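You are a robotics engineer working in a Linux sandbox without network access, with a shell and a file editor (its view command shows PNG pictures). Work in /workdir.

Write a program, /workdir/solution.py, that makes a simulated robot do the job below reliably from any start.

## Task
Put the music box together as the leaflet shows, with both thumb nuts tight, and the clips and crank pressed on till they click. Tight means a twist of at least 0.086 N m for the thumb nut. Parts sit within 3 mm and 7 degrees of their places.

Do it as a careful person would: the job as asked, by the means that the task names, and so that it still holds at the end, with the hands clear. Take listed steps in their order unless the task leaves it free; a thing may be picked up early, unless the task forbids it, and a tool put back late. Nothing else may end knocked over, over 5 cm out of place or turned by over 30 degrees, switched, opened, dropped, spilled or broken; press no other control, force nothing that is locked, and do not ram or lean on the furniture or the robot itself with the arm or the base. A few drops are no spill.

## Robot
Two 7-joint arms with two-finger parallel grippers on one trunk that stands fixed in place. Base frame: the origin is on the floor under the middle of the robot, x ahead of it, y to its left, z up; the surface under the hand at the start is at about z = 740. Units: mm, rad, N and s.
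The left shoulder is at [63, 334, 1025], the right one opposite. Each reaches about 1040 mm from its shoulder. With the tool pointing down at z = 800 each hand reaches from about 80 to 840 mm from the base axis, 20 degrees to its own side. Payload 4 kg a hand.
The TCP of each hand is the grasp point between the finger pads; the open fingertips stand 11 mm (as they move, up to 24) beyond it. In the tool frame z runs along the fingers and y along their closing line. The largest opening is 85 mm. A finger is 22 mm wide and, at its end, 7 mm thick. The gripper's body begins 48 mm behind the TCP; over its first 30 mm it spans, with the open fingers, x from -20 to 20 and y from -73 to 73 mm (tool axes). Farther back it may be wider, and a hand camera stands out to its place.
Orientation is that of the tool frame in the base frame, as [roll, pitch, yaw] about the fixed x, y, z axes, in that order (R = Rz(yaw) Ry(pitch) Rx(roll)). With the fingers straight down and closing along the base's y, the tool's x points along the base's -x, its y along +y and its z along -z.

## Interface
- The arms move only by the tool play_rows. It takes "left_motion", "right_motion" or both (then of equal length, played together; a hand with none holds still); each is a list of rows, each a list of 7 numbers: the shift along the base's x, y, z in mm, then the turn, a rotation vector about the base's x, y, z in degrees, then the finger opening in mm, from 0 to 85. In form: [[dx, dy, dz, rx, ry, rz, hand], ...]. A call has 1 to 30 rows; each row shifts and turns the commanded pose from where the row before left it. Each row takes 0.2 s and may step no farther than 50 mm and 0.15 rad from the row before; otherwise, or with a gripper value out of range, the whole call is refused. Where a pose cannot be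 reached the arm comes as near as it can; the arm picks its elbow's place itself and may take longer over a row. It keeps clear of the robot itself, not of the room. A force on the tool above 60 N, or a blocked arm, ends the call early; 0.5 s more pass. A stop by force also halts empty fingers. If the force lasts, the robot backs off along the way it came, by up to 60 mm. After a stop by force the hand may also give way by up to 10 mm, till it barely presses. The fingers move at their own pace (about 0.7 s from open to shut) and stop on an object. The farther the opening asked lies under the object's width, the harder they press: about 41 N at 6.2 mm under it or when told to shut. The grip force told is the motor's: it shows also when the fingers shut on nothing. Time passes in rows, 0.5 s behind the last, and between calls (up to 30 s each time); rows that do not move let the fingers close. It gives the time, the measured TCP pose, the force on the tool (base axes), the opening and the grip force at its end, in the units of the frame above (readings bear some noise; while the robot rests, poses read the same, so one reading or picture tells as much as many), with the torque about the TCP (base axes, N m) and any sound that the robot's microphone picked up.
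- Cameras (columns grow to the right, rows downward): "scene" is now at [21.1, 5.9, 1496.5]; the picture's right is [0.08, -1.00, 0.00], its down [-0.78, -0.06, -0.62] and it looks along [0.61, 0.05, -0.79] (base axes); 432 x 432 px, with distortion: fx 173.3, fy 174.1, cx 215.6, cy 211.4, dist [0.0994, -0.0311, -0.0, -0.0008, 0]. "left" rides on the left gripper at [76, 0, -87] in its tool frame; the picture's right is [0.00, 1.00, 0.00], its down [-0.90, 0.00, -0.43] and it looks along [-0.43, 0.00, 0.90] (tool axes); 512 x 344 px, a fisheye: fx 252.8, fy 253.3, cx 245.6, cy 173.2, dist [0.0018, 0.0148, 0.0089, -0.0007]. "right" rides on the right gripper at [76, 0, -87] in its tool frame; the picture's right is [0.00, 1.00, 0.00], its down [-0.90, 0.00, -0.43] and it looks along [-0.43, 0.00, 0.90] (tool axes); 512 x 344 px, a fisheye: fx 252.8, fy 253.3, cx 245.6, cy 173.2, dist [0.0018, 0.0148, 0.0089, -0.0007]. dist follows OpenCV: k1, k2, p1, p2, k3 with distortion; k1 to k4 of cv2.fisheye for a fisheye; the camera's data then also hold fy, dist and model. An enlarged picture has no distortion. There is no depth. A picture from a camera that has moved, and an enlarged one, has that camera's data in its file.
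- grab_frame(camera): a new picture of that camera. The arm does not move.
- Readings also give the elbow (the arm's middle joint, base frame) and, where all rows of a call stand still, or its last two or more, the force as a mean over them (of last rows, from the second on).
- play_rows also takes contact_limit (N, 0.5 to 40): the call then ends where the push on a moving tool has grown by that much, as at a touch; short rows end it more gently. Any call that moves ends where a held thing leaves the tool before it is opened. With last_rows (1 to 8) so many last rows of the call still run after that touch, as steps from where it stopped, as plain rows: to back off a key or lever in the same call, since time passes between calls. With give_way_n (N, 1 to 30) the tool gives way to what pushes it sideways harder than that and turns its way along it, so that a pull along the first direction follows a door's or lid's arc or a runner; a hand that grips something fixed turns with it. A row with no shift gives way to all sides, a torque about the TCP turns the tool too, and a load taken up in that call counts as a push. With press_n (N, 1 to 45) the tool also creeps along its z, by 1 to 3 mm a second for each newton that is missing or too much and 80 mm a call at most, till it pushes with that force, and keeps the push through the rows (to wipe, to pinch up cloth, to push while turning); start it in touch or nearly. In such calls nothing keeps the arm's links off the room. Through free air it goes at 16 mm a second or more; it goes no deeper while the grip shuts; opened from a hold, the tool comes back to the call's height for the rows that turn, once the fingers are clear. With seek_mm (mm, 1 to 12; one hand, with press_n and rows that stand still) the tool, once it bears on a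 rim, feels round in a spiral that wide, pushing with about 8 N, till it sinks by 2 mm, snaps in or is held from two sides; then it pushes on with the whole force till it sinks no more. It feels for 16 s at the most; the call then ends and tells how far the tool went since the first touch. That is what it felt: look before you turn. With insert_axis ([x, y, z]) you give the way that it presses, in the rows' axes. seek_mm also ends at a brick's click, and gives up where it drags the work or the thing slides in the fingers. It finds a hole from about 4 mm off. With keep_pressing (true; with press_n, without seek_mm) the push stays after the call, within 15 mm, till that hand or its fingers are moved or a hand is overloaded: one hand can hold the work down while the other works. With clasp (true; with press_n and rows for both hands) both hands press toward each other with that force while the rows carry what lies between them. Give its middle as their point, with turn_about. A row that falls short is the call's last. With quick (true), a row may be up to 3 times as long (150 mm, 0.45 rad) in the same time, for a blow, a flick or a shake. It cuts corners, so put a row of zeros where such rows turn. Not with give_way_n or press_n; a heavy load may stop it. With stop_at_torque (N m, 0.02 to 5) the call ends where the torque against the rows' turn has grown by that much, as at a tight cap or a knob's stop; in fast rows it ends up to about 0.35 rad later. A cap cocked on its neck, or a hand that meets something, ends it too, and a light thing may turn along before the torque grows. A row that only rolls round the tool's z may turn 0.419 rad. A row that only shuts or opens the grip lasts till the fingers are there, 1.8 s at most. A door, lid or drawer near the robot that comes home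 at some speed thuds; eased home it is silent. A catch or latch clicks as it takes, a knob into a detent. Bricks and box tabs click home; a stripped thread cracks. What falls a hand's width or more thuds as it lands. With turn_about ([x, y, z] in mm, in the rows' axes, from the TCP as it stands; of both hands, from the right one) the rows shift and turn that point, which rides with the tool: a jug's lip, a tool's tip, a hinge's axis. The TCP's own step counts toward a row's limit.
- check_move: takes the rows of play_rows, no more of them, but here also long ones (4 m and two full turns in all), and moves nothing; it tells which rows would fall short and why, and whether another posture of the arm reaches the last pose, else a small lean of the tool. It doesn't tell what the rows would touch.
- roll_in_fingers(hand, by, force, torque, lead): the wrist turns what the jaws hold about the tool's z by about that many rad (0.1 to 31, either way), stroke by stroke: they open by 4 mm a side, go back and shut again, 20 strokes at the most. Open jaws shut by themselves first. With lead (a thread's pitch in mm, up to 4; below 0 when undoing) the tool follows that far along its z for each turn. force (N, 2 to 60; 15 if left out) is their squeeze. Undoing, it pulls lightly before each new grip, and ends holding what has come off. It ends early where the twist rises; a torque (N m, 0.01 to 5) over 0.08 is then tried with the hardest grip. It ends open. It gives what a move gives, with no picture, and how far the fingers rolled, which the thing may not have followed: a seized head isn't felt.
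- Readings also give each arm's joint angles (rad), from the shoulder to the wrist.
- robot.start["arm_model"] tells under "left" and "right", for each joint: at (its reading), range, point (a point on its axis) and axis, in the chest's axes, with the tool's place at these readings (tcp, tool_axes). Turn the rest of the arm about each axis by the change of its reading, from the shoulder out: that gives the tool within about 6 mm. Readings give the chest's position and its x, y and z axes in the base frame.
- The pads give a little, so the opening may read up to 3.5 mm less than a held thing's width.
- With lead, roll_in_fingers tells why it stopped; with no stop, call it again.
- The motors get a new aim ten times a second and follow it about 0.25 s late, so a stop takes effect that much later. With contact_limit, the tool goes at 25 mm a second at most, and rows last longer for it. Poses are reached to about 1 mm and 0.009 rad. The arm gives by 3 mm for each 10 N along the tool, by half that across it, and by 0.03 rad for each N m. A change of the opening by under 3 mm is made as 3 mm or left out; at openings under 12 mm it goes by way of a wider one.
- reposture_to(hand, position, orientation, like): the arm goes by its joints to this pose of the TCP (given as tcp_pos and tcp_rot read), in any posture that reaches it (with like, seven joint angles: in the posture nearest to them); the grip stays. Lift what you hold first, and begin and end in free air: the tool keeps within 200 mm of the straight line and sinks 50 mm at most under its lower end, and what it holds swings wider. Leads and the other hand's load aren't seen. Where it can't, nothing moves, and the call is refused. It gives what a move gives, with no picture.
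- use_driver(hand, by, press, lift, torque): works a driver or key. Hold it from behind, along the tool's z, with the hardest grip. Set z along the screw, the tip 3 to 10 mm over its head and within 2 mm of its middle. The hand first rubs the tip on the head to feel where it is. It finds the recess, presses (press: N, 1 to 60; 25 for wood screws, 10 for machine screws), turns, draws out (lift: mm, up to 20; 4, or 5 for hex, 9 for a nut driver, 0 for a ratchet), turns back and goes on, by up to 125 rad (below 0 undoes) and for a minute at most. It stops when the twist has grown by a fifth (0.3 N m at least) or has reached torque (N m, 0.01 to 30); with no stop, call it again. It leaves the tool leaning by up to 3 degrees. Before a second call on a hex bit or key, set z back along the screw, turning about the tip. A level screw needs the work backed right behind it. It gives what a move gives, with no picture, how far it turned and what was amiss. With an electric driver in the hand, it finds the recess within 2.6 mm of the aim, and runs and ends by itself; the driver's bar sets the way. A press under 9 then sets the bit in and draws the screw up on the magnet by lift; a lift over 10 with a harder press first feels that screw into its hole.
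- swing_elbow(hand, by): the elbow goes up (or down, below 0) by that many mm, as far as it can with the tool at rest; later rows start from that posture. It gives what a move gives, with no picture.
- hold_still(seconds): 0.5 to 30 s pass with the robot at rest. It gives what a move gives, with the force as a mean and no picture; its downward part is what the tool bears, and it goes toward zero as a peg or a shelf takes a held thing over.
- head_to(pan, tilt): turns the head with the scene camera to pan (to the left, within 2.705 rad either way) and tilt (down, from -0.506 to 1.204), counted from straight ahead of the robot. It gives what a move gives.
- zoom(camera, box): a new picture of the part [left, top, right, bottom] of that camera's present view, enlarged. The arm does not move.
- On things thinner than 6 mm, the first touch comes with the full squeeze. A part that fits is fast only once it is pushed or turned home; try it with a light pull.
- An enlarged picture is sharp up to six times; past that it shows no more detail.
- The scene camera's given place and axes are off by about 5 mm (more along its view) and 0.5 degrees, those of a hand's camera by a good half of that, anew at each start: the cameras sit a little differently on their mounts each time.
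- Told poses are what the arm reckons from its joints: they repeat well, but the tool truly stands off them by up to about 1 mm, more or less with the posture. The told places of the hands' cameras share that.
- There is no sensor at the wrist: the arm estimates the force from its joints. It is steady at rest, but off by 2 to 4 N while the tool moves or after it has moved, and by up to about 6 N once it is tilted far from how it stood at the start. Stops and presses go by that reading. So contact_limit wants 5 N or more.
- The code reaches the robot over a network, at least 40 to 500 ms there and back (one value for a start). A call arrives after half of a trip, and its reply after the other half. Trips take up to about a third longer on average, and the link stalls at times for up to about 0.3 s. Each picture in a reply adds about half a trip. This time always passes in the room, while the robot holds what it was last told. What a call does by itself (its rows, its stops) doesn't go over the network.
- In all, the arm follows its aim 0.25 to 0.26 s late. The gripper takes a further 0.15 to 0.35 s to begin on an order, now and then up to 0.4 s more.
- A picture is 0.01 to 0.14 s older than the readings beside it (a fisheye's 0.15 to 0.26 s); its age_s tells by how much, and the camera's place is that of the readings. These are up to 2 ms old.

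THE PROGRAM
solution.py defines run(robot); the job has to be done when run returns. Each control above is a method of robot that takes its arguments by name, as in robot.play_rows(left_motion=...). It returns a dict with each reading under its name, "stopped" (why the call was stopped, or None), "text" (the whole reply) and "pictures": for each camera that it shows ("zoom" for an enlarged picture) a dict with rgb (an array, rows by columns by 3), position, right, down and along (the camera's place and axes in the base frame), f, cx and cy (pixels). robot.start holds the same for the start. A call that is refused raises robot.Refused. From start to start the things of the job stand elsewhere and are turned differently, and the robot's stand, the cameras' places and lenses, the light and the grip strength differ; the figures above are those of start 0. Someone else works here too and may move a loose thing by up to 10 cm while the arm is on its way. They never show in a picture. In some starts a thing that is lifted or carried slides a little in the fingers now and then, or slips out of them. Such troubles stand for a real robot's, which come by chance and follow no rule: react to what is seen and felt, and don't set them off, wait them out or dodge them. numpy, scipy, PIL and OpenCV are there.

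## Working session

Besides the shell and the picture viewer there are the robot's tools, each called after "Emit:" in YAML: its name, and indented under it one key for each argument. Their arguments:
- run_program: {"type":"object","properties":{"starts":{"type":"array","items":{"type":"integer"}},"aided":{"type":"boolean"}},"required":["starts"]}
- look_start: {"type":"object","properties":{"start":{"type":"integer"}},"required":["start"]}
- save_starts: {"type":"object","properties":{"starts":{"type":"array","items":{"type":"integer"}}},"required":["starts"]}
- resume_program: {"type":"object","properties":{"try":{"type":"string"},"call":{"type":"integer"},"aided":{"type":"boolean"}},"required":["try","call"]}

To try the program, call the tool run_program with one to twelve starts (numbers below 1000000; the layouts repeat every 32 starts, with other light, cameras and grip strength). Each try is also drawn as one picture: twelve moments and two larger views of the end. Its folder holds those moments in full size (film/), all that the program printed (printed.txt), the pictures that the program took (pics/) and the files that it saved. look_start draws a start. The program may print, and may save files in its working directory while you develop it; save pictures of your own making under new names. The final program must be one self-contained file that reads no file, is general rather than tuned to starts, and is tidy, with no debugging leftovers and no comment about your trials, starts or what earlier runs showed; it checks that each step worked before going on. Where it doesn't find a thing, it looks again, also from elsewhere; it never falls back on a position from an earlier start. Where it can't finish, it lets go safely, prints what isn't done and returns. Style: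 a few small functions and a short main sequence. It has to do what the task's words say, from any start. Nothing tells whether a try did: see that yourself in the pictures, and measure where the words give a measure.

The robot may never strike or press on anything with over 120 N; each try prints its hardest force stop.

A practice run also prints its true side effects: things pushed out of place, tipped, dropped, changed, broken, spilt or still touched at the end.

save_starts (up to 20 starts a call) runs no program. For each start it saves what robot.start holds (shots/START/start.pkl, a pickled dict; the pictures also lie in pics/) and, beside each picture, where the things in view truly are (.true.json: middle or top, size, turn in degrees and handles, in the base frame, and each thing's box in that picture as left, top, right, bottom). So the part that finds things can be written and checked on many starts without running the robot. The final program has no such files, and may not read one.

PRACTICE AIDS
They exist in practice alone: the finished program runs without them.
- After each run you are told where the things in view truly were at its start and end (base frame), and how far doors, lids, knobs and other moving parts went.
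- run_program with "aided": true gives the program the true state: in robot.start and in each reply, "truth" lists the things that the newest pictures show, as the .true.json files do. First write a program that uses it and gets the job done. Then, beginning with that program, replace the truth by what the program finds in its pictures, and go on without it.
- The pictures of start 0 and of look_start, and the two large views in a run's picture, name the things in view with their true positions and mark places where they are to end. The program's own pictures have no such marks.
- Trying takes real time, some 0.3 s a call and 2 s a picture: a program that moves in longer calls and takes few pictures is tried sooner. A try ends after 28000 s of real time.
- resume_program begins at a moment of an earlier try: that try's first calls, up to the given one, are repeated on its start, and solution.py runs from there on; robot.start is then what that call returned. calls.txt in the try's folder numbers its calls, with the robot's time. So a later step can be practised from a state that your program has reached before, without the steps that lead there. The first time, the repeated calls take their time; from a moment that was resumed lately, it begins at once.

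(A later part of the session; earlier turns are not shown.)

View /workdir/v/a.png

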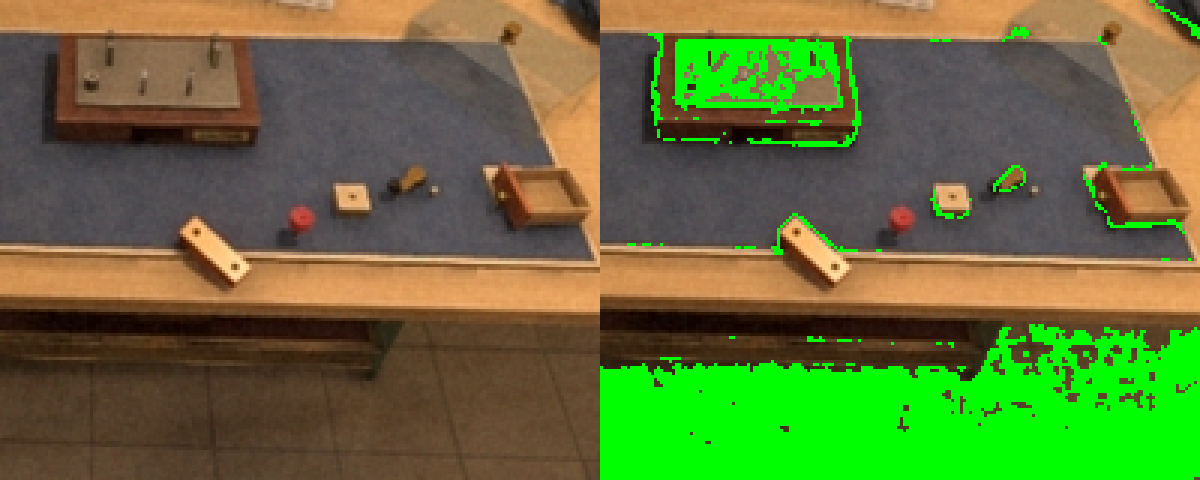

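```bash
cd /workdir && ls && cat src/30_vision.py && cat t2.py
```

```text
base0.py
bias.py
build.py
cal0.pkl
clips.py
data
dbg.py
dd.py
dev.py
dv.py
e.py
ed.py
ev.sh
fixdata.py
gt.py
homes.py
keep
lg.sh
m_abs.py
m_all.py
m_case.py
m_cov.py
m_cov2.py
m_cov3.py
m_cyl.py
m_dr.py
m_dr2.py
m_drop.py
m_drop2.py
m_f.py
m_fing.py
m_fix.py
m_g.py
m_hand.py
m_hand2.py
m_hand3.py
m_hand4.py
m_like.py
m_parts.py
m_parts2.py
m_plan.py
m_plan2.py
m_rec.py
m_rec2.py
m_scenes.py
m_t.py
mont.py
pecks.py
pics
res.py
runs
scores.py
seeks.py
shots
slips.py
solution.py
src
start0
t.py
t2.py
t_fly.py
t_leaf.py
tab.py
v
x1.py
x2.py
x_collect.py
# ---------------------------------------------------------------- pictures

def screened(screens, points, eye):
    """Which points are hidden from an eye by any of some (shape, pose, margin)."""
    hidden = np.zeros(len(points), bool)
    for shape, pose, margin in screens:
        hidden |= shape.hides(apply(inv(pose), points), apply(inv(pose), eye), margin)
    return hidden


class View:
    """An enlarged picture with the pose of its camera."""

    def __init__(self, picture):
        axes = Rotation.from_matrix(np.column_stack([picture[k] for k in ('right', 'down', 'along')])).as_matrix()
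        self.pose = frame(picture['position'], axes)
        self.f, self.centre = picture['f'], np.array([picture['cx'], picture['cy']])
        self.rgb = np.asarray(picture['rgb'], np.float32)
        self.size = np.array(self.rgb.shape[1::-1])
        self.screens = []
        self.slopes = {}

    @property
    def eye(self):
        return self.pose[:3, 3]

    def within(self, pose):
        """The same view in the frame of a pose."""
        view = copy.copy(self)
        view.pose, view.screens = inv(pose) @ self.pose, [(shape, inv(pose) @ at, margin) for shape, at, margin in self.screens]
        return view

    def flatten(self, local):
        return self.centre + self.f * local[..., :2] / np.maximum(local[..., 2:], 1)

    def project(self, points):
        return self.flatten((points - self.eye) @ self.pose[:3, :3])

    def rays(self, pixels):
        flat = (np.asarray(pixels) - self.centre) / self.f
        return unit(flat @ self.pose[:3, :2].T + self.pose[:3, 2])

    def at_height(self, pixels, height):
        rays = self.rays(pixels)
        return self.eye + rays * ((height - self.eye[2]) / np.minimum(rays[..., 2:], -1e-3))

    def scale(self, point):
        """Pixels to a millimetre at a point."""
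        return self.f / max(dot(point - self.eye, self.pose[:3, 2]), 1)

    def shows(self, points):
        """Which points are in the picture and not behind the things listed as its screens."""
        pixels = self.project(points)
        return ((pixels > 3) & (pixels < self.size - 4)).all(-1) & ~screened(self.screens, points, self.eye)

    @cached_property
    def colours(self):
        """For each pixel, one bit for each of the colours that it may be."""
        tones = np.log(cv2.GaussianBlur(self.rgb, (0, 0), 0.7) + 8) @ np.array([[1 / 3, 1, 0], [1 / 3, -1, 1], [1 / 3, 0, -1]])
        usual_mat = np.array([4.35, -0.09, -0.14])
        mat = (np.abs(tones - usual_mat) < (0.7, 0.1, 0.12)).all(-1)
        tones -= np.median(tones[mat], 0) if mat.mean() > 0.02 else usual_mat
        return sum(cv2.inRange(tones, *np.array(ends, float)) & 1 << bit for bit, ends in enumerate(COLOURS.values()))

    def slope(self, blur):
        """Gradients of brightness and, counting more since shadows leave it alone, of hue."""
        if blur not in self.slopes:
            tones = cv2.GaussianBlur((self.rgb + 20) ** 1.5, (0, 0), blur)
            gain = 0.11 * (blur + 0.5) / cv2.dilate(tones, np.ones((6 * blur + 1,) * 2))
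            mix = np.array([[0.33, 1.2, 0.8], [0.34, -1.2, 0.8], [0.33, 0, -1.6]], np.float32)
            self.slopes[blur] = [cv2.Sobel(tones, -1, *order) * gain @ mix for order in ((1, 0), (0, 1))]
        return self.slopes[blur]

    def ridges(self, blur, faint):
        """Edge directions at twice their angle, about 1 long on an edge and fading beside it."""
        if (blur, faint) not in self.slopes:
            across, down = self.slope(1)
            ridges = np.dstack([dot(down, down) - dot(across, across), -2 * dot(across, down)])
            ridges /= cv2.dilate(norm(ridges), np.ones((5, 5)))[..., None] + faint ** 2
            self.slopes[blur, faint] = cv2.GaussianBlur(ridges, (0, 0), blur) * np.hypot(blur / 1.2, 1)
        return self.slopes[blur, faint]

    def nearest_edges(self, pixels, normals, reach, faint):
        """How far along each normal the likeliest edge lies, and how clear it is (0 to 1)."""
        steps = np.linspace(-reach, reach, 2 * int(min(reach, 14)) + 3)
        where = (pixels[:, None] + steps[:, None] * normals[:, None]).astype(np.float32)
        across, down = (cv2.remap(g, where, None, cv2.INTER_LINEAR) for g in self.slope(2 if reach > 14 else 1))
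        nx, ny = normals.T[:, :, None, None]
        strength = np.maximum(norm(across * nx + down * ny) - norm(down * nx - across * ny), 0)
        before, here, after = strength[:, :-2], strength[:, 1:-1], strength[:, 2:]
        clear = here ** 2 / (here ** 2 + faint ** 2) * (here >= before) * (here > after)
        best = np.arange(len(pixels)), np.argmax(clear * here ** 0.5 * np.exp(-1.5 * (steps[1:-1] / reach) ** 2), 1)
        lean = (before - after)[best] / np.minimum(2 * (before - 2 * here + after)[best], -1e-9)
        return steps[1:-1][best[1]] + np.clip(lean, -1, 1) * (steps[1] - steps[0]), clear[best]


def behind(views, screens):
    """The same views, with more things known to be in the way."""
    views = [copy.copy(view) for view in views]
    for view in views:
        view.screens = view.screens + screens
    return views


def edge_errors(shape, pose, view, reach):
    """For the edge points in sight: the points, their pixels to a mm of movement, errors in pixels, weights, clarity."""
    points, tangents, weights = shape.outline(apply(inv(pose), view.eye))
    points, tangents = apply(pose, points), tangents @ pose[:3, :3].T
    shown = view.shows(points)
    if shown.sum() < 3:
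        return None
    points, tangents, weights = points[shown], tangents[shown], weights[shown]
    pixels = view.project(points)
    along = view.project(points + 0.1 * tangents) - pixels
    normals = unit(along)[:, ::-1] * (1, -1)
    rates = np.stack([dot(view.project(points + 0.1 * axis) - pixels, normals) * 10 for axis in AXES], 1)
    errors, clear = view.nearest_edges(pixels, normals, reach, shape.faint)
    return points, rates, errors, weights * np.minimum(10 * norm(along) / norm(rates), 1), clear


def fit(shape, pose, views, reaches=(4, 4, 3, 2, 1.5, 1, 1, 0.7, 0.7), doubt=(20, 20, 20, 15, 15, 15)):
    """Moves a pose till the shape's edges lie on those in the pictures; also gives the share of edges that do.

    doubt tells how far off the first pose may be: in degrees about the axes, and in mm along them.
    """
    first, shifts = pose, np.zeros((len(views), 3))
    slack = np.r_[np.radians(doubt[:3]), doubt[3:], np.full(shifts.size, 0.4 if len(views) > 1 else 0.01)]
    for reach in reaches:
        middle, normal = apply(pose, shape.middle), np.diag(slack ** -2.0)
        pull = normal @ np.r_[twist_between(pose, first, middle), -shifts.ravel()]
        matched, total = 0.0, 1e-9
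        for i, view in enumerate(views):
            scale = view.scale(middle)
            pixels = max(reach * scale, 2.5)
            found = edge_errors(shape, frame(shifts[i]) @ pose, view, pixels)
            if found is None:
                continue
            points, rates, errors, weights, clear = found
            rows = np.zeros((len(points), len(pull)))
            rows[:, :3], rows[:, 3:6], rows[:, 6 + 3 * i:9 + 3 * i] = np.cross(points - middle, rates), rates, rates
            trust = weights * clear / (errors ** 2 + (0.3 * pixels) ** 2) / 4
            normal += rows.T @ (rows * trust[:, None])
            pull += rows.T @ (errors * trust)
            matched += np.sum(weights * clear * np.exp(-0.5 * (errors / max(1.0, shape.rough * scale)) ** 2))
            total += weights.sum()
        step = np.linalg.solve(normal, pull)
        pose, shifts = nudged(pose, step[:6], middle), shifts + step[6:].reshape(-1, 3)
    return pose, matched / total


def likeness(shape, poses, view, blur, colour=None):
    """How well each of many poses explains a picture, from 0 to 1: by its edges and, if one is named, by colour."""
    def at(image, pixels):
        return cv2.remap(image, pixels, None, cv2.INTER_NEAREST)

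    def rate(poses):
        sights = np.einsum('nji,nj->ni', poses[:, :3, :3], view.eye - apply(poses, shape.middle))
        used, which = np.unique(np.argmax(sights @ SIGHTS.T, 1), return_inverse=True)
        points, colours = (np.array(column)[which] for column in zip(*map(shape.aspect, used)))
        local = apply((inv(view.pose) @ poses).astype(np.float32), points.astype(np.float32))
        edges, ahead, beside, skin = np.split(view.flatten(local).astype(np.float32), 4, 1)
        (dx, dy), (even, odd) = np.moveaxis(ahead - edges, -1, 0), np.moveaxis(at(ridges, edges), -1, 0)
        score = np.clip((even * (dx * dx - dy * dy) + odd * 2 * dx * dy) / (dx * dx + dy * dy + 1e-9), 0, 1)
        if colour:
            spilt = at(view.colours, beside) >> list(COLOURS).index(colour) & 1
            score = 0.55 * score + 0.45 * (at(view.colours, skin) >> colours & 1) - 0.45 * spilt
        return score.mean(1)

    ridges = view.ridges(round(max(blur * view.scale(apply(poses[0], shape.middle)), 1)), shape.faint)
    return np.concatenate([rate(some) for some in np.array_split(poses, len(poses) // 500 + 1)])


def search(shape, poses, views, steps, blurs, colour=None):
    """Lets the likeliest of many poses climb by ever smaller random steps (degrees and mm); gives those that end best."""
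    def rate(poses, blur):
        return sum(likeness(shape, poses, view, blur, colour) for view in views) / len(views)

    poses = poses[np.argsort(-rate(poses, blurs[0]))]
    for stage, blur in enumerate(blurs):
        poses = np.repeat(poses[:int(52 * 0.5 ** stage) + 8], 30, 0)
        twists = RANDOM.normal(size=(len(poses), 6)) * np.r_[np.radians(steps[:3]), steps[3:]] * 0.7 ** stage
        twists[::30] = 0
        poses = nudged(poses, twists, apply(poses, shape.middle))
        scores = rate(poses, blur).reshape(-1, 30)
        order = np.argsort(-scores.max(1))
        poses = poses[30 * order + scores.argmax(1)[order]]
    return poses


def best(finds):
    """The one of some (pose, score) with the highest score."""
    return max(finds, key=lambda find: find[1], default=(None, 0))


def merit(shape, views, find):
    """Ranks (pose, score) of one shape so that each further edge that a pose explains counts for it."""
    (pose, score), length = find, 0
    for eye in (apply(inv(pose), view.eye) for view in views):
        points, tangents, weights = shape.outline(eye)
        length += weights @ norm(np.cross(tangents, unit(points - eye)))
    return score ** 2 * length


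def match(shape, pose, views, doubt, colour=None, fine=0.7):
    """Finds a shape near a pose that may be off by so many degrees about, and mm along, the axes."""
    def rank(find):
        return merit(shape, views, find) * 0.985 ** norm(twist_between(pose, find[0], middle) / usual) ** 2

    doubt, middle = np.array(doubt, float), apply(pose, shape.middle)
    usual, blurs = np.r_[np.radians(doubt[:3]), doubt[3:]], np.geomspace(max(doubt[3:].max() / 2.5, fine), fine * 0.7, 6)
    guesses = search(shape, nudged(pose, RANDOM.normal(size=(2500, 6)) * usual, middle), views, doubt / 3, blurs, colour)
    finds = [fit(shape, guess, views, fine * np.array([4, 3, 2, 2, 1.5, 1, 1]), doubt) for guess in (pose, *guesses[:5])]
    return max(finds, key=rank)


def resting(shape, up):
    """The pose in which a shape lies on the plane z = 0, its middle over the origin, with one of its directions up."""
    pose = tipping(up, Z) @ frame(-shape.middle)
    return frame(-Z * apply(pose, shape.cloud)[:, 2].min()) @ pose


def scattered(shape, up, count=1200):
    """Such poses turned at random, and leaning a little."""
    rest, leans = resting(shape, up), np.c_[RANDOM.normal(size=(count, 2)) * 3 / shape.radius, np.zeros((count, 4))]
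    return turn(Z, RANDOM.uniform(0, 360, count)) @ nudged(rest, leans, apply(rest, shape.middle))


def patches(view, colour, area):
    """The pixels of each patch of a colour that shows, unscreened, over a level area between two corners."""
    mask = cv2.morphologyEx(view.colours >> list(COLOURS).index(colour) & 1, cv2.MORPH_OPEN, np.ones((3, 3)))
    pixels = np.argwhere(mask)[:, ::-1]
    places = view.at_height(pixels, area[0][2] + 10)
    pixels = pixels[view.shows(places) & ((places > area[0]) & (places < area[1]))[:, :2].all(1)]
    labels = cv2.connectedComponents(cv2.dilate(mask, np.ones((3, 3))))[1][pixels[:, 1], pixels[:, 0]]
    return [pixels[labels == label] for label in np.unique(labels)]


def spot(shape, colour, ups, view, area):
    """Yields a pose and a score for each patch of a shape's colour in a picture, and each way that it may lie."""
    tinted = shape.tinted(colour)
    face, step = np.sort(np.ptp(tinted, axis=0))[1:].prod(), max(1.5, shape.radius / 40)
    steps = np.r_[np.array([60, 60, 100]) * step / shape.radius, step, step, 0.3]
    for pixels, up in itertools.product(patches(view, colour, area), ups):
        if 0.06 < len(pixels) / view.scale(view.at_height(pixels.mean(0), area[0][2])) ** 2 / face < 4:
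            poses = frame(Z * area[0][2]) @ scattered(shape, up)
            middles, aims = apply(poses, tinted.mean(0)), RANDOM.choice(pixels, (3, len(poses))).mean(0)
            poses = frame(view.at_height(aims, middles[:, 2:]) - middles) @ poses
            pose = search(shape, poses, [view], steps, step * np.array([1.5, 1.2, 0.9, 0.7]), colour)[0]
            pose, score = fit(shape, pose, [view], step * np.array([2, 2, 1.5, 1, 1]), 5 * steps)
            yield pose, 0.3 * score + 0.7 * likeness(shape, pose[None], view, 0, colour)[0]


def credit(kind, pose, views):
    """How far a part's pose can be believed, whatever its edges say: it has to show, in its colours, above the board."""
    shape, middle = kind.shape, apply(pose, kind.shape.middle)
    if middle[2] < -8 or BOARD.contains(middle):
        return 0
    return np.mean([min(view.shows(apply(pose, shape.outline(apply(inv(pose), view.eye))[0])).mean() / 0.7, 1)
                    * (0.5 + likeness(shape, pose[None], view, 0.5, kind.colour)[0]) for view in views])


def recognise(kind, pose, views):
    """The pose and score of a part that lies near a pose, whichever way it is turned."""
    def rank(find):
        return merit(shape, views, find) * credit(kind, find[0], views) ** 2

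    shape, ups, step = kind.shape, kind.rests + kind.ups, max(1.5, kind.shape.radius / 40)
    steps = np.r_[np.ones(3) * 90 * step / shape.radius, np.ones(3) * step]
    area = apply(pose, shape.cloud).min(0) + np.array([(-150, -150, 0), (250, 250, 0)])
    spotted, _ = best(spot(shape, kind.colour, ups, views[0], area))
    finds = [match(shape, guess, views, np.r_[steps[:3], 4, 4, 8], kind.colour) for guess in (pose, spotted) if guess is not None]
    for doubt, coarse in (((5, 5, 8), 1.4), ((2.5, 2.5, 5), 1)):
        for turns in [scattered(shape, up, 3000) for up in ups] + [frame(axes=Rotation.random(6000, RANDOM).as_matrix())]:
            middles = apply(pose, shape.middle) + RANDOM.normal(size=(len(turns), 3)) * doubt
            guesses = search(shape, frame(middles - apply(turns, shape.middle)) @ turns, views, coarse * steps,
                             coarse * step * np.array([1.5, 1.1, 0.8, 0.6, 0.4]), kind.colour)
            finds += [fit(shape, guess, views, (3, 2, 2, 1.5, 1, 0.7, 0.7)) for guess in guesses[:2]]
        pose, _ = max(finds, key=rank)
    centre = frame(shape.tinted(kind.colour).mean(0))
    flips = centre @ flipped(spins(2)) @ inv(centre)
    pose, score = max(finds + [match(shape, guess, views, steps, kind.colour) for guess in pose @ flips], key=rank)
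    return pose, score * min(credit(kind, pose, views), 1)


def in_hand(kind, pose, view):
    """The pose and score, in the tool's frame, of a held part that may have slid between the pads or, if round, rolled."""
    def rank(find):
        aside = dot(apply(find[0], pinch) - apply(pose, pinch), Y)
        likelihood = 1.25 if find is still else 0.9 ** aside ** 2
        return likelihood * min(merit(shape, [view], (at, find[1])) for at in (find[0], pose))

    shape, roll = kind.shape, 8 if kind in (CRANK, COVER) else 2.5
    pinch = min((np.array(middle) for middle, _, _ in kind.pinches), key=lambda middle: norm(apply(pose, middle) - 12 * Z))
    still = fit(shape, pose, [view], (1.5, 1.5, 1, 0.7, 0.5, 0.4, 0.4), (1.5, 2, 1.5, 0.6, 0.6, 0.6))
    slid = [match(shape, pose, [view], (roll, turned, roll, way, roll / 3, way), fine=0.4) for turned, way in ((6, 2), (16, 5))]
    found, score = max(still, *slid, key=rank)
    return kind.like(found, pose), score


def slot_clarity(cover, view):
    """How clearly both sides of the slot show where they would be if the cover had this pose."""
    wall = SLOT + np.stack(np.meshgrid(spread(-8, 8, 0.25), 0, spread(-13, 15, 0.25)), -1)[0]
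    tones = np.log(cv2.remap(view.rgb, view.project(apply(cover, wall)).astype(np.float32), None, cv2.INTER_LINEAR) + 8)
    steps = norm(np.median(np.gradient(cv2.GaussianBlur(tones, (0, 0), 3), axis=0), axis=1))
    return steps.reshape(2, -1)[:, 8:-8].max(1).min()


from dd import *
import json
np.set_printoptions(precision=2,suppress=True,linewidth=200)
def vw(f):
    j=json.load(open(f.replace('.png','.json'))); j['rgb']=np.array(Image.open(f).convert('RGB')); v=View({k:(np.array(x) if isinstance(x,list) else x) for k,x in j.items()}); v.pose=frame(-MAT_Z*Z)@v.pose; return v
def tones(v): return np.log(cv2.GaussianBlur(v.rgb, (0, 0), 0.7) + 8) @ np.array([[1 / 3, 1, 0], [1 / 3, -1, 1], [1 / 3, 0, -1]])
if __name__=='__main__':
  for f in sorted(glob.glob('runs/029_start24/pics/*zoom.png'))[:3]+[sorted(glob.glob(f'runs/029_start{s}/pics/*zoom.png'))[0] for s in (20,21,22)]:
    v=vw(f); t=tones(v); mat=(np.abs(t-[4.35,-.09,-.14])<(0.7,.1,.12)).all(-1)
    fs=list(spot(CASE,'walnut',[Z],v,np.array([(300,-700,0),(1100,700,0)])))
    print(f[5:],'%.3f'%mat.mean(),np.median(t[mat],0),[(p[:3,3].round(),round(s,2)) for p,s in fs], sorted(len(p) for p in patches(v,'walnut',np.array([(300,-700,0),(1100,700,0)])))[-4:])
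  v=vw('runs/029_start24/pics/006_zoom.png'); im=v.rgb.copy(); m=v.colours>>list(COLOURS).index('walnut')&1; im[m>0]=(0,255,0)
  Image.fromarray(np.hstack([v.rgb[170:330,200:400],im[170:330,200:400]]).astype(np.uint8)).resize((1200,480),0).save('v/a.png')
```

```bash
cd /workdir && cat src/10_geometry.py && cat src/60_bench.py
```

```text
"""Puts the music box together as its leaflet shows.

Every part is described as a few solids. Poses come from fitting these solids to enlarged camera pictures;
grasps are planned so that the hand is clear both where a part lies and where it goes. Lengths are in mm.
"""
import copy
import itertools
from contextlib import contextmanager, nullcontext, suppress
from dataclasses import dataclass
from functools import cache, cached_property, partial

import cv2
import numpy as np
from scipy.spatial.transform import Rotation

# ---------------------------------------------------------------- poses (4 x 4 matrices)

O = np.zeros(3)
X, Y, Z = AXES = np.eye(3)
RANDOM = np.random.default_rng(0)
inv = np.linalg.inv


def norm(v):
    return np.linalg.norm(v, axis=-1)


def unit(v):
    return v / np.maximum(norm(v), 1e-9)[..., None]


def dot(a, b):
    return (a * b).sum(-1)


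def frame(place=O, axes=AXES):
    pose = np.zeros((*np.broadcast_shapes(np.shape(place)[:-1], np.shape(axes)[:-2]), 4, 4))
    pose[..., :3, :3], pose[..., :3, 3], pose[..., 3, 3] = axes, place, 1
    return pose


def turn(axis, degrees):
    return frame(axes=Rotation.from_rotvec(unit(np.asarray(axis, float)) * np.radians(degrees)[..., None]).as_matrix())


def apply(pose, points):
    """Points moved by a pose, or by each of many poses."""
    if np.ndim(points) == 1:
        return pose[..., :3, :3] @ points + pose[..., :3, 3]
    return points @ pose[..., :3, :3].swapaxes(-1, -2) + pose[..., None, :3, 3]


def rotvec(pose):
    return Rotation.from_matrix(pose[..., :3, :3]).as_rotvec()


def between(a, b):
    """The angle between two directions, in degrees."""
    return np.degrees(np.arccos(np.clip(dot(unit(a), unit(b)), -1, 1)))


def angle_about(axis, a, b):
    return np.arctan2(dot(axis, np.cross(a, b)), dot(a, b))


def tipping(a, b):
    """The shortest turn that takes direction a to direction b."""
    axis = np.cross(a, b)
    return turn(axis if norm(axis) > 1e-6 else np.cross(a, AXES[np.argmin(np.abs(a))]), between(a, b))


def nudged(pose, twist, about):
    """The pose, turned about a point by twist[:3] (rad) and shifted by twist[3:]."""
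    return frame(about + twist[..., 3:], Rotation.from_rotvec(twist[..., :3]).as_matrix()) @ frame(-about) @ pose


def twist_between(a, b, about):
    """The twist with which nudged(a, twist, about) is b."""
    change = b @ inv(a)
    return np.r_[rotvec(change), apply(change, about) - about]


def apart(a, b):
    """By how many degrees two poses are turned against each other."""
    return np.degrees(np.arccos(np.clip(((a * b)[..., :3, :3].sum((-1, -2)) - 1) / 2, -1, 1)))


def raised(pose, height):
    return frame(np.multiply.outer(height, Z)) @ pose


def levelled(pose):
    """The pose, stood upright on the plane z = 0."""
    return frame(pose[:3, 3] * (1, 1, 0), (tipping(pose[:3, 2], Z) @ pose)[:3, :3])


def beyond(value, easy, limit):
    """A cost that is 0 up to an easy value, grows to 1 at a limit and is endless past it."""
    share = np.maximum((value - easy) / (limit - easy), 0)
    return np.where(share > 1, np.inf, share ** 2)


def spread(low, high, step):
    """The middles of equal pieces, about one step long, between two values."""
    count = max(1, round(abs(high - low) / step))
    return low + (high - low) * (np.arange(count) + 0.5) / count


def directions(count):
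    """Directions spread evenly over the sphere."""
    height, angle = spread(-1, 1, 2 / count), np.pi * (3 - 5 ** 0.5) * np.arange(count)
    return np.c_[np.sqrt(1 - height ** 2)[:, None] * np.c_[np.cos(angle), np.sin(angle)], height]


def drawn(weights, count):
    """Indices drawn evenly by weight."""
    return np.searchsorted(np.cumsum(weights), spread(0, 1, 1 / count) * np.sum(weights))


# ---------------------------------------------------------------- solids

SIGHTS = directions(160)
SAMPLES = 48
COLOURS = {  # least and most brightness, red over green and green over blue: logarithms, counted from the mat's
    'mat': ((-9, -0.1, -0.1), (0.4, 0.07, 0.11)), 'pine': ((-0.9, 0.2, 0.4), (9, 0.42, 0.7)),
    'black': ((-9, 0.03, 0.11), (-0.1, 0.28, 0.38)), 'steel': ((-0.1, 0.03, 0.11), (9, 0.22, 0.4)),
    'brass': ((-9, 0.1, 0.7), (9, 0.48, 9)), 'copper': ((-9, 0.46, 0.45), (9, 0.9, 9)),
    'walnut': ((-9, 0.3, 0.25), (0.4, 0.55, 0.55)), 'red': ((-9, 0.62, 0), (9, 9, 0.45))}


@dataclass
class Box:
    """A box between two corners, with rounded edges (one radius, or one for each axis)."""
    low: tuple
    high: tuple
    colour: str
    fillet: object = 0.0

    def edges(self, step):
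        """Yields point, tangent, the normals of the two faces that meet there, and the radius of the rounding."""
        ends, fillet = np.array([self.low, self.high], float), self.fillet * np.ones(3)
        for (a, b, c), i, j in itertools.product(((0, 1, 2), (1, 2, 0), (2, 0, 1)), (0, 1), (0, 1)):
            low, high = ends[:, a] + max(fillet[b], fillet[c]) * np.array([1, -1])
            for along in spread(low, high, step) if high > low + 1 else ():
                point = along * AXES[a] + ends[i, b] * AXES[b] + ends[j, c] * AXES[c]
                yield point, AXES[a], (2 * i - 1) * AXES[b], (2 * j - 1) * AXES[c], fillet[a]

    def skin(self, step):
        """Yields point and normal all over the surface."""
        ends = np.array([self.low, self.high], float)
        for (a, b, c), i in itertools.product(((0, 1, 2), (1, 2, 0), (2, 0, 1)), (0, 1)):
            for u, v in itertools.product(spread(*ends[:, b], step), spread(*ends[:, c], step)):
                yield ends[i, a] * AXES[a] + u * AXES[b] + v * AXES[c], (2 * i - 1) * AXES[a]


@dataclass
class Lathe:
    """A turned solid along one of the axes; its profile lists (height, radius)."""
    origin: tuple
    axis: int
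    profile: list
    colour: str

    def ring(self, height, radius, step):
        along, u, v = np.roll(AXES, -self.axis, 0)
        for angle in spread(0, 2 * np.pi, min(step / radius, 0.5)):
            out = np.cos(angle) * u + np.sin(angle) * v
            yield self.origin + height * along + radius * out, along, out

    def outline(self):
        corners = np.array([(self.profile[0][0], 0), *self.profile, (self.profile[-1][0], 0)], float)
        return corners, unit(np.diff(corners, axis=0)[:, ::-1] * (-1, 1))

    def edges(self, step):
        corners, normals = self.outline()
        for (height, radius), first, second in zip(corners[1:], normals, normals[1:]):
            for point, along, out in self.ring(height, radius, step):
                yield point, np.cross(along, out), first @ (along, out), second @ (along, out), 0.0
        for (low, radius), (high, other) in zip(corners, corners[1:]):
            if high - low > max(2, 4 * abs(radius - other)):
                for height, side in itertools.product(spread(low, high, step * 0.6), (1, -1)):
                    here = np.interp(height, (low, high), (radius, other))
                    yield self.origin + height * AXES[self.axis], side * AXES[self.axis], 0 * X, 0 * X, here

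    def skin(self, step):
        corners, normals = self.outline()
        for a, b, normal in zip(corners, corners[1:], normals):
            for share in spread(0, 1, step / norm(b - a)) if norm(b - a) > step / 3 else ():
                for point, along, out in self.ring(*(a + share * (b - a)), step):
                    yield point, normal @ (along, out)


@dataclass
class Hole:
    """The mouth of a round hole in a face."""
    origin: tuple
    normal: np.ndarray
    radius: float
    colour: str = ''

    def edges(self, step):
        for point, along, out in Lathe(self.origin, np.argmax(np.abs(self.normal)), [], '').ring(0, self.radius, step / 2):
            yield point, np.cross(along, out), self.normal, self.normal, 0.0


@dataclass
class Panel:
    """A rectangle that shows on a face."""
    low: tuple
    high: tuple
    normal: np.ndarray
    colour: str = ''

    def edges(self, step):
        for point, tangent, first, second, _ in Box(self.low, self.high, '').edges(step):
            if dot(first + second, self.normal) > 0:
                yield point, tangent, self.normal, self.normal, 0.0


class Shape:
    """Solids that make one thing, with points a step apart along its edges and over its surface.

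    In a picture, its edges count little where they are weaker than faint, or farther off than rough (mm).
    """

    def __init__(self, solids, step=None, faint=0.02, rough=0.3):
        self.solids, self.faint, self.rough, self.aspects = solids, faint, rough, {}
        filled = [s for s in solids if s.colour]
        self.boxes = np.array([(s.low, s.high) for s in filled if isinstance(s, Box)], float).reshape(-1, 2, 3)
        self.rods = np.array([(*s.origin, *AXES[s.axis], a[0], b[0], min(a[1], b[1])) for s in filled if isinstance(s, Lathe)
                              for a, b in zip(s.profile, s.profile[1:]) if b[0] > a[0]], float).reshape(-1, 9)
        if step:
            self.sample_edges(step)
            self.sample_skin(filled, step * 1.3)

    def sample_edges(self, step):
        edges = [np.array(column, float) for column in zip(*(e for s in self.solids for e in s.edges(step)))]
        point, _, first, second, radius = edges
        over_first, over_second, over_both = (self.contains(point + 0.2 * (a * first + b * second))
                                              for a, b in ((1, -1), (-1, 1), (1, 1)))
        flat = dot(first, second) > 0.99
        inner = over_both & (over_first != over_second)
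        keep = (norm(first) == 0) | flat | inner | ~(over_first | over_second | over_both)
        first[inner & over_first] *= -1
        second[inner & over_second] *= -1
        radius[inner] = 0
        self.edges = [column[keep] for column in (*edges, flat)]

    def sample_skin(self, filled, step):
        point, normal, colour = map(np.array, zip(*((p, n, s.colour) for s in filled for p, n in s.skin(step))))
        keep = ~self.contains(point + 0.2 * normal)
        for hole in (s for s in self.solids if isinstance(s, Hole)):
            keep &= norm(point - hole.origin) > hole.radius + 0.5
        self.cloud = np.vstack([point[keep], self.edges[0][norm(self.edges[2]) > 0]])
        keep &= colour != 'glass'
        self.skin = point[keep], normal[keep], np.array([list(COLOURS).index(name) for name in colour[keep]])
        self.middle = (self.cloud.min(0) + self.cloud.max(0)) / 2
        self.radius = norm(self.cloud - self.middle).max()

    @cached_property
    def opaque(self):
        return Shape([solid for solid in self.solids if solid.colour != 'glass'])

    def tinted(self, colour):
        return self.skin[0][self.skin[2] == list(COLOURS).index(colour)]

    def distance(self, points):
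        """How far points are outside the solids (below 0: inside)."""
        points = points[..., None, :]
        out = np.maximum(self.boxes[:, 0] - points, points - self.boxes[:, 1])
        offset = points - self.rods[:, :3]
        along = dot(offset, self.rods[:, 3:6])
        across = norm(offset - along[..., None] * self.rods[:, 3:6]) - self.rods[:, 8]
        to_rods = np.maximum(across, np.maximum(self.rods[:, 6] - along, along - self.rods[:, 7]))
        return np.concatenate([norm(np.maximum(out, 0)) + np.minimum(out.max(-1), 0), to_rods], -1).min(-1)

    def contains(self, points):
        return self.distance(points) < 0

    def hides(self, points, eye, margin=0.0):
        """Which points the solids, grown by a margin, hide from an eye."""
        start = points[:, None]
        ray = eye - start + 1e-7
        a, b = (self.boxes[:, 0] - margin - start) / ray, (self.boxes[:, 1] + margin - start) / ray
        hidden = (np.maximum(np.minimum(a, b).max(-1), 0) < np.minimum(np.maximum(a, b).min(-1), 1)).any(1)
        if len(self.rods):
            offset, axis = start - self.rods[:, :3], self.rods[:, 3:6]
            at, rate = dot(offset, axis), dot(ray, axis)
            a, b = (self.rods[:, 6] - margin - at) / rate, (self.rods[:, 7] + margin - at) / rate
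            square = dot(ray, ray) - rate ** 2 + 1e-9
            middle = (at * rate - dot(offset, ray)) / square
            outside = dot(offset, offset) - at ** 2 - (self.rods[:, 8] + margin) ** 2
            half = np.sqrt(np.maximum(middle ** 2 - outside / square, 0))
            enters, leaves = np.maximum(np.minimum(a, b), middle - half), np.minimum(np.maximum(a, b), middle + half)
            hidden |= (np.maximum(enters, 0) < leaves).any(1)
        return hidden

    def outline(self, eye, most=None):
        """Points, tangents and weights of the edges that an eye sees."""
        point, tangent, first, second, radius, flat = self.edges
        sight = unit(eye - point)
        facing_first, facing_second = dot(first, sight), dot(second, sight)
        smooth = norm(first) == 0
        rim = smooth | (facing_first * facing_second < 0)
        chosen = np.flatnonzero(rim | (np.minimum(facing_first, facing_second) > 0.15))
        if most:
            chosen = chosen[::len(chosen) // most + 1]
        point, tangent, first, second, radius, flat, sight, smooth, rim = (c[chosen] for c in (*self.edges, sight, smooth, rim))
        both, across = first + second, np.cross(tangent, eye - point)
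        nearness = smooth * radius / np.maximum(dot(across, across), 1)
        out = unit(unit(across) + nearness[:, None] * np.cross(across, tangent))
        out = np.where(rim[:, None], out * np.where(smooth | (dot(out, both) > 0), 1, -1)[:, None], unit(both))
        probe = point + np.where(smooth[:, None], (radius[:, None] + 0.15) * out, 0.15 * both)
        seen = ~self.hides(probe, eye)
        weight = np.where(rim | flat, 1.0, np.where(dot(first, second) > 0.5, 0.2, 0.35))
        return (point + radius[:, None] * (out - both))[seen], tangent[seen], weight[seen]

    def aspect(self, index):
        """What shows from one of the sights: points on edges, a step along them, beside the shape, on it; its colours."""
        if index not in self.aspects:
            sight = SIGHTS[index]
            eye = self.middle + 600 * sight
            points, tangents, weights = self.outline(eye, 400)
            across = np.cross(tangents, sight)
            edges = drawn(weights * norm(across), SAMPLES)
            beside = np.vstack([points + side * (2 + self.radius / 25) * unit(across) for side in (1, -1)])
            beside = beside[drawn(~self.hides(beside + 0.5 * (beside - eye), eye, 1.5), SAMPLES)]
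            skin, normals, colours = (column[::len(column) // 900 + 1] for column in self.skin)
            facing = np.maximum(normals @ sight, 0) * ~self.hides(skin + 0.2 * normals, eye)
            shown = drawn(facing / np.sqrt(np.bincount(colours, facing)[colours] + 1), SAMPLES)
            self.aspects[index] = np.vstack([points[edges], points[edges] + tangents[edges], beside, skin[shown]]), colours[shown]
        return self.aspects[index]


# ---------------------------------------------------------------- what is known of the table

STEREO = 42
TABLE = np.array([(-290, -600, -2), (260, 600, -2)])
CASE_TOP = np.array([(-75, -110, 46), (90, 110, 46)])
KIT = {CYLINDER: 1, COMB: 1, BLOCK: 1, DRAWER: 1, COVER: 1, FLYWHEEL: 1, CRANK: 1, NUT: 2, CLIP: 2}


@dataclass(eq=False)
class Part:
    kind: Kind
    pose: np.ndarray
    measured: bool = False
    fitted: bool = False

    @property
    def middle(self):
        return apply(self.pose, self.kind.shape.middle)

    def among(self, parts):
        return any(other.kind is self.kind and norm(other.middle - self.middle) < 12 for other in parts)


class Bench:
    def __init__(self, robot):
        self.link = Link(robot)
        self.head, self.arms = Camera(self.link, 'scene'), [Arm(self.link, name) for name in ('left', 'right')]
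        self.fixtures, self.parts, self.mistakes, self.last_seen = [(BOARD, frame())], [], [], {}
        self.case, self.busy = frame(), list(self.arms)
        self.poor_eyes = []     # from where a look has been of no use in this step
        self.doubts = []        # the parts, as they then lay, that a hand has given up on in this step
        self.hold = None        # what a hand holds
        self.offered = None     # what has been brought to its seat, and may be in it

    def things(self, but=None):
        return [(CASE, self.case), *self.fixtures, *((part.kind.shape, part.pose) for part in self.parts if part is not but)]

    def screens(self, margin, but=None):
        return [(shape.opaque, pose, margin) for shape, pose in self.things(but)]

    def nearest_arm(self, point):
        return min(self.arms, key=lambda arm: norm(apply(arm.base, arm.shoulder) - point) - 60 * (arm in self.busy))

    def clear(self, but=None):
        """Sends the arms, or all but one, aside."""
        for arm in self.busy:
            if arm is not but:
                if arm.pose[2, 3] < 150:
                    arm.glide(*route(arm, Terrain(self.things()), arm.home))
                arm.go_home()
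        self.busy = [but] if but else []

    def travel(self, arm, tool, gap=0):
        """Takes a hand, with what it holds, over everything to a pose; it arrives with the fingers at a gap."""
        self.clear(arm)
        part, load = (self.hold.part, [self.hold.load()]) if self.hold else (None, [])
        terrain = Terrain(self.things(part))
        rise = 20 - terrain.room(arm.pose, hand_points(0, 0)[0], 20)
        if gap < arm.gap and rise > 0:
            arm.glide(backed(arm.pose, rise), pace=10)
        arm.raise_elbow()
        arm.set_gap(min(gap, arm.gap))
        arm.glide(*route(arm, terrain, tool, load))
        arm.set_gap(gap)

    def head_pictures(self):
        self.clear()
        sights = apply(inv(self.head.base @ self.head_pose), np.array([(-35, y, 10) for y in (420, 140, -140, -420)]))
        return [self.head.zoom(sight[:2] / sight[2], 0) for sight in sights]

    def hand_pictures(self, point, radius, but=None, arm=None, sides=(-STEREO, STEREO), facing=O):
        """Pictures of a ball of space, from a little apart, and not from where a look has been of no use."""
        arm, views = arm or self.nearest_arm(point), []
        distance = np.clip(1.5 * radius + 130, 235, 380)
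        tool = viewpoint(arm, Terrain(self.things()), self.screens(2, but), point, distance, self.poor_eyes, facing)
        for side in sides:
            self.travel(arm, tool @ frame(side * Y), OPEN)
            views.append(arm.picture(point, radius))
        return views

    def find_board(self):
        """Finds the board with the case, and the leaflet behind it, with the head."""
        self.clear()
        for pan, tilt in ((0, 0.85), (0.4, 0.8), (-0.4, 0.8)):
            self.link.call('head_to', pan=pan, tilt=tilt)
            view = self.head.zoom(np.zeros(2), 0.72)
            self.head_pose = inv(self.head.base) @ view.pose
            case, score = best(spot(CASE, 'walnut', [Z], view, np.array([(300, -700, 0), (1100, 700, 0)])))
            if score > 0.5:
                both = Shape(CASE.solids + BOARD.solids, 5)
                kit, score = best(match(both, levelled(case) @ spin, [view], (0.3, 0.3, 2, 8, 8, 8), 'mat', 2)
                                  for spin in spins(2))
            if score > 0.55:
                self.head.base, view.pose = inv(kit) @ self.head.base, inv(kit) @ view.pose
                for arm in self.arms:
                    arm.base = inv(levelled(kit)) @ arm.base
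                return self.find_leaflet(view)
        raise Trouble('the case is nowhere to be seen')

    def find_leaflet(self, view):
        finds = spot(LEAFLET, 'steel', [turn(Y, -30)[:3, 2]] * 4, view, np.array([(120, -700, -2), (1200, 700, 0)]))
        leaflet, score = best(find for find in finds if apply(find[0], LEAFLET.cloud)[:, 0].min() > 100)
        self.fixtures += [(LEAFLET, leaflet)] if score > 0.5 else []

    def align(self, arm):
        """Finds how an arm's camera sits, and where the kit is for that arm."""
        for y in (230, 330, 160):
            self.travel(arm, viewpoint(arm, Terrain(self.things()), [], np.array([-40, y * arm.outward, 0]), 300), OPEN)
            if arm.calibrate():
                views = self.hand_pictures(apply(self.case, 45 * Z), 135, arm=arm)
                case, score = match(CASE, self.case, views, (0.01, 0.01, 1, 7, 7, 2), 'walnut')
                if score > 0.55:
                    arm.base = self.case @ inv(raised(levelled(case), case[2, 3])) @ arm.base
                    return
                self.poor_eyes.append(views[0].eye)
                self.sight_case(views)
        raise Trouble(f'the {arm.name} camera does not show the fingers and the case clearly')

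    def sight_case(self, views):
        """Where the case is for the arm that took some pictures. It may slide on the mat, so note is taken of it."""
        views, case, score = behind(views, self.screens(2)[2:]), None, 0.5
        for turned, shifted, colour in ((0.4, 1.5, None), (4, 15, 'walnut'), (12, 50, 'walnut')):
            if score < 0.62:
                found = match(CASE, self.case, views, (0.3, 0.3, turned, shifted, shifted, 1.5), colour, fine=0.5)
                case, score = best([(case, score + 0.05 * bool(colour)), found])
        if case is None:
            raise Trouble('the case is not to be seen')
        self.move_case(case)
        return raised(case, -case[2, 3] / 2)    # one picture tells its height no better than the mat does

    def find_case(self):
        """Looks at the case afresh, since a mishap may have pushed it far."""
        views = self.hand_pictures(apply(self.case, 45 * Z), 190)
        with suppress(Trouble):
            return self.sight_case(views)
        case, score = best(spot(CASE, 'walnut', [Z], views[0], TABLE + 2 * Z))
        if score > 0.4:
            self.move_case(min(case @ spins(2), key=lambda case: apart(case, self.case)))
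        return self.sight_case(views)

    def move_case(self, case):
        for part in (part for part in self.parts if part.fitted):
            part.pose = levelled(case) @ inv(self.case) @ part.pose
        self.case = levelled(case)

    def doubt(self, part):
        """Takes note that a part has to be measured anew; tells whether that has been done before where it lies."""
        part.measured, again = False, part.among(self.doubts)
        self.doubts.append(copy.copy(part))
        return again

    def missing(self, kind):
        return KIT[kind] - sum(part.kind is kind for part in self.parts)

    def sort_out(self, views, least, areas=(TABLE,)):
        """Takes note of the missing parts that pictures seem to show, the large ones first."""
        for kind in filter(self.missing, KIT):
            finds = [find for view, area in itertools.product(behind(views, self.screens(3)), areas)
                     for find in spot(kind.shape, kind.colour, kind.rests + kind.ups, view, area)]
            for pose, score in sorted(finds, key=lambda find: -find[1]):
                part = Part(kind, pose)
                if score > least and self.missing(kind) and not part.among(self.parts + self.mistakes):
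                    self.parts.append(part)

    def inspect(self, part):
        """Measures a part's pose from close by, or strikes it off if it isn't there."""
        kind, pose = part.kind, part.pose
        for _ in range(2):
            middle = Part(kind, pose).middle
            views = behind(self.hand_pictures(middle, kind.shape.radius + 14, part), self.screens(-2, part))
            pose, score = recognise(kind, pose, views)
            if score < 0.4 or norm(Part(kind, pose).middle - middle) < 10:
                break
        if score < 0.55 or Part(kind, pose).among(other for other in self.parts if other is not part):
            self.lose(part)
            self.mistakes.append(part)
            self.poor_eyes.append(views[0].eye)
        else:
            part.pose, part.measured = self.slot_right(part, pose) if kind is COVER else kind.like(pose, frame()), True

    def slot_right(self, cover, pose):
        """A pose of the cover, turned half round if the other end shows the slot more clearly."""
        def clarity(pose):
            return slot_clarity(pose, *self.hand_pictures(apply(pose, np.array(SLOT)), 45, cover, sides=[0], facing=-pose[:3, 1]))

        cover.pose = pose
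        return max(pose @ spins(2), key=clarity)

    def lose(self, part):
        self.parts.remove(part)
        self.last_seen[part.kind] = part.middle * (1, 1, 0)

    def searches(self, kind):
        """Yields pictures, ever more thorough ones, with the least score that counts in them and where to look."""
        if kind in self.last_seen:
            yield self.hand_pictures(self.last_seen[kind], 160), 0.55, (TABLE, CASE_TOP)
        yield self.head_pictures(), 0.45, (TABLE,)
        for y, x in itertools.product((0, 220, 440, -220, -440), (-150, 90)):
            yield self.hand_pictures(np.array([x, y, 0]), 180, sides=[0]), 0.5, (TABLE, CASE_TOP)

    def locate(self, kind):
        """Looks till all parts of a kind are found and measured, or there's nowhere left to look."""
        searches, pictures, self.mistakes = self.searches(kind), None, []
        while True:
            unsure = [part for part in self.parts if part.kind is kind and not part.measured]
            for part in unsure:
                self.inspect(part)
            if not self.missing(kind):
                return
            pictures = pictures if pictures and unsure else next(searches, None)
            if not pictures:
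                return
            self.sort_out(*pictures)
```

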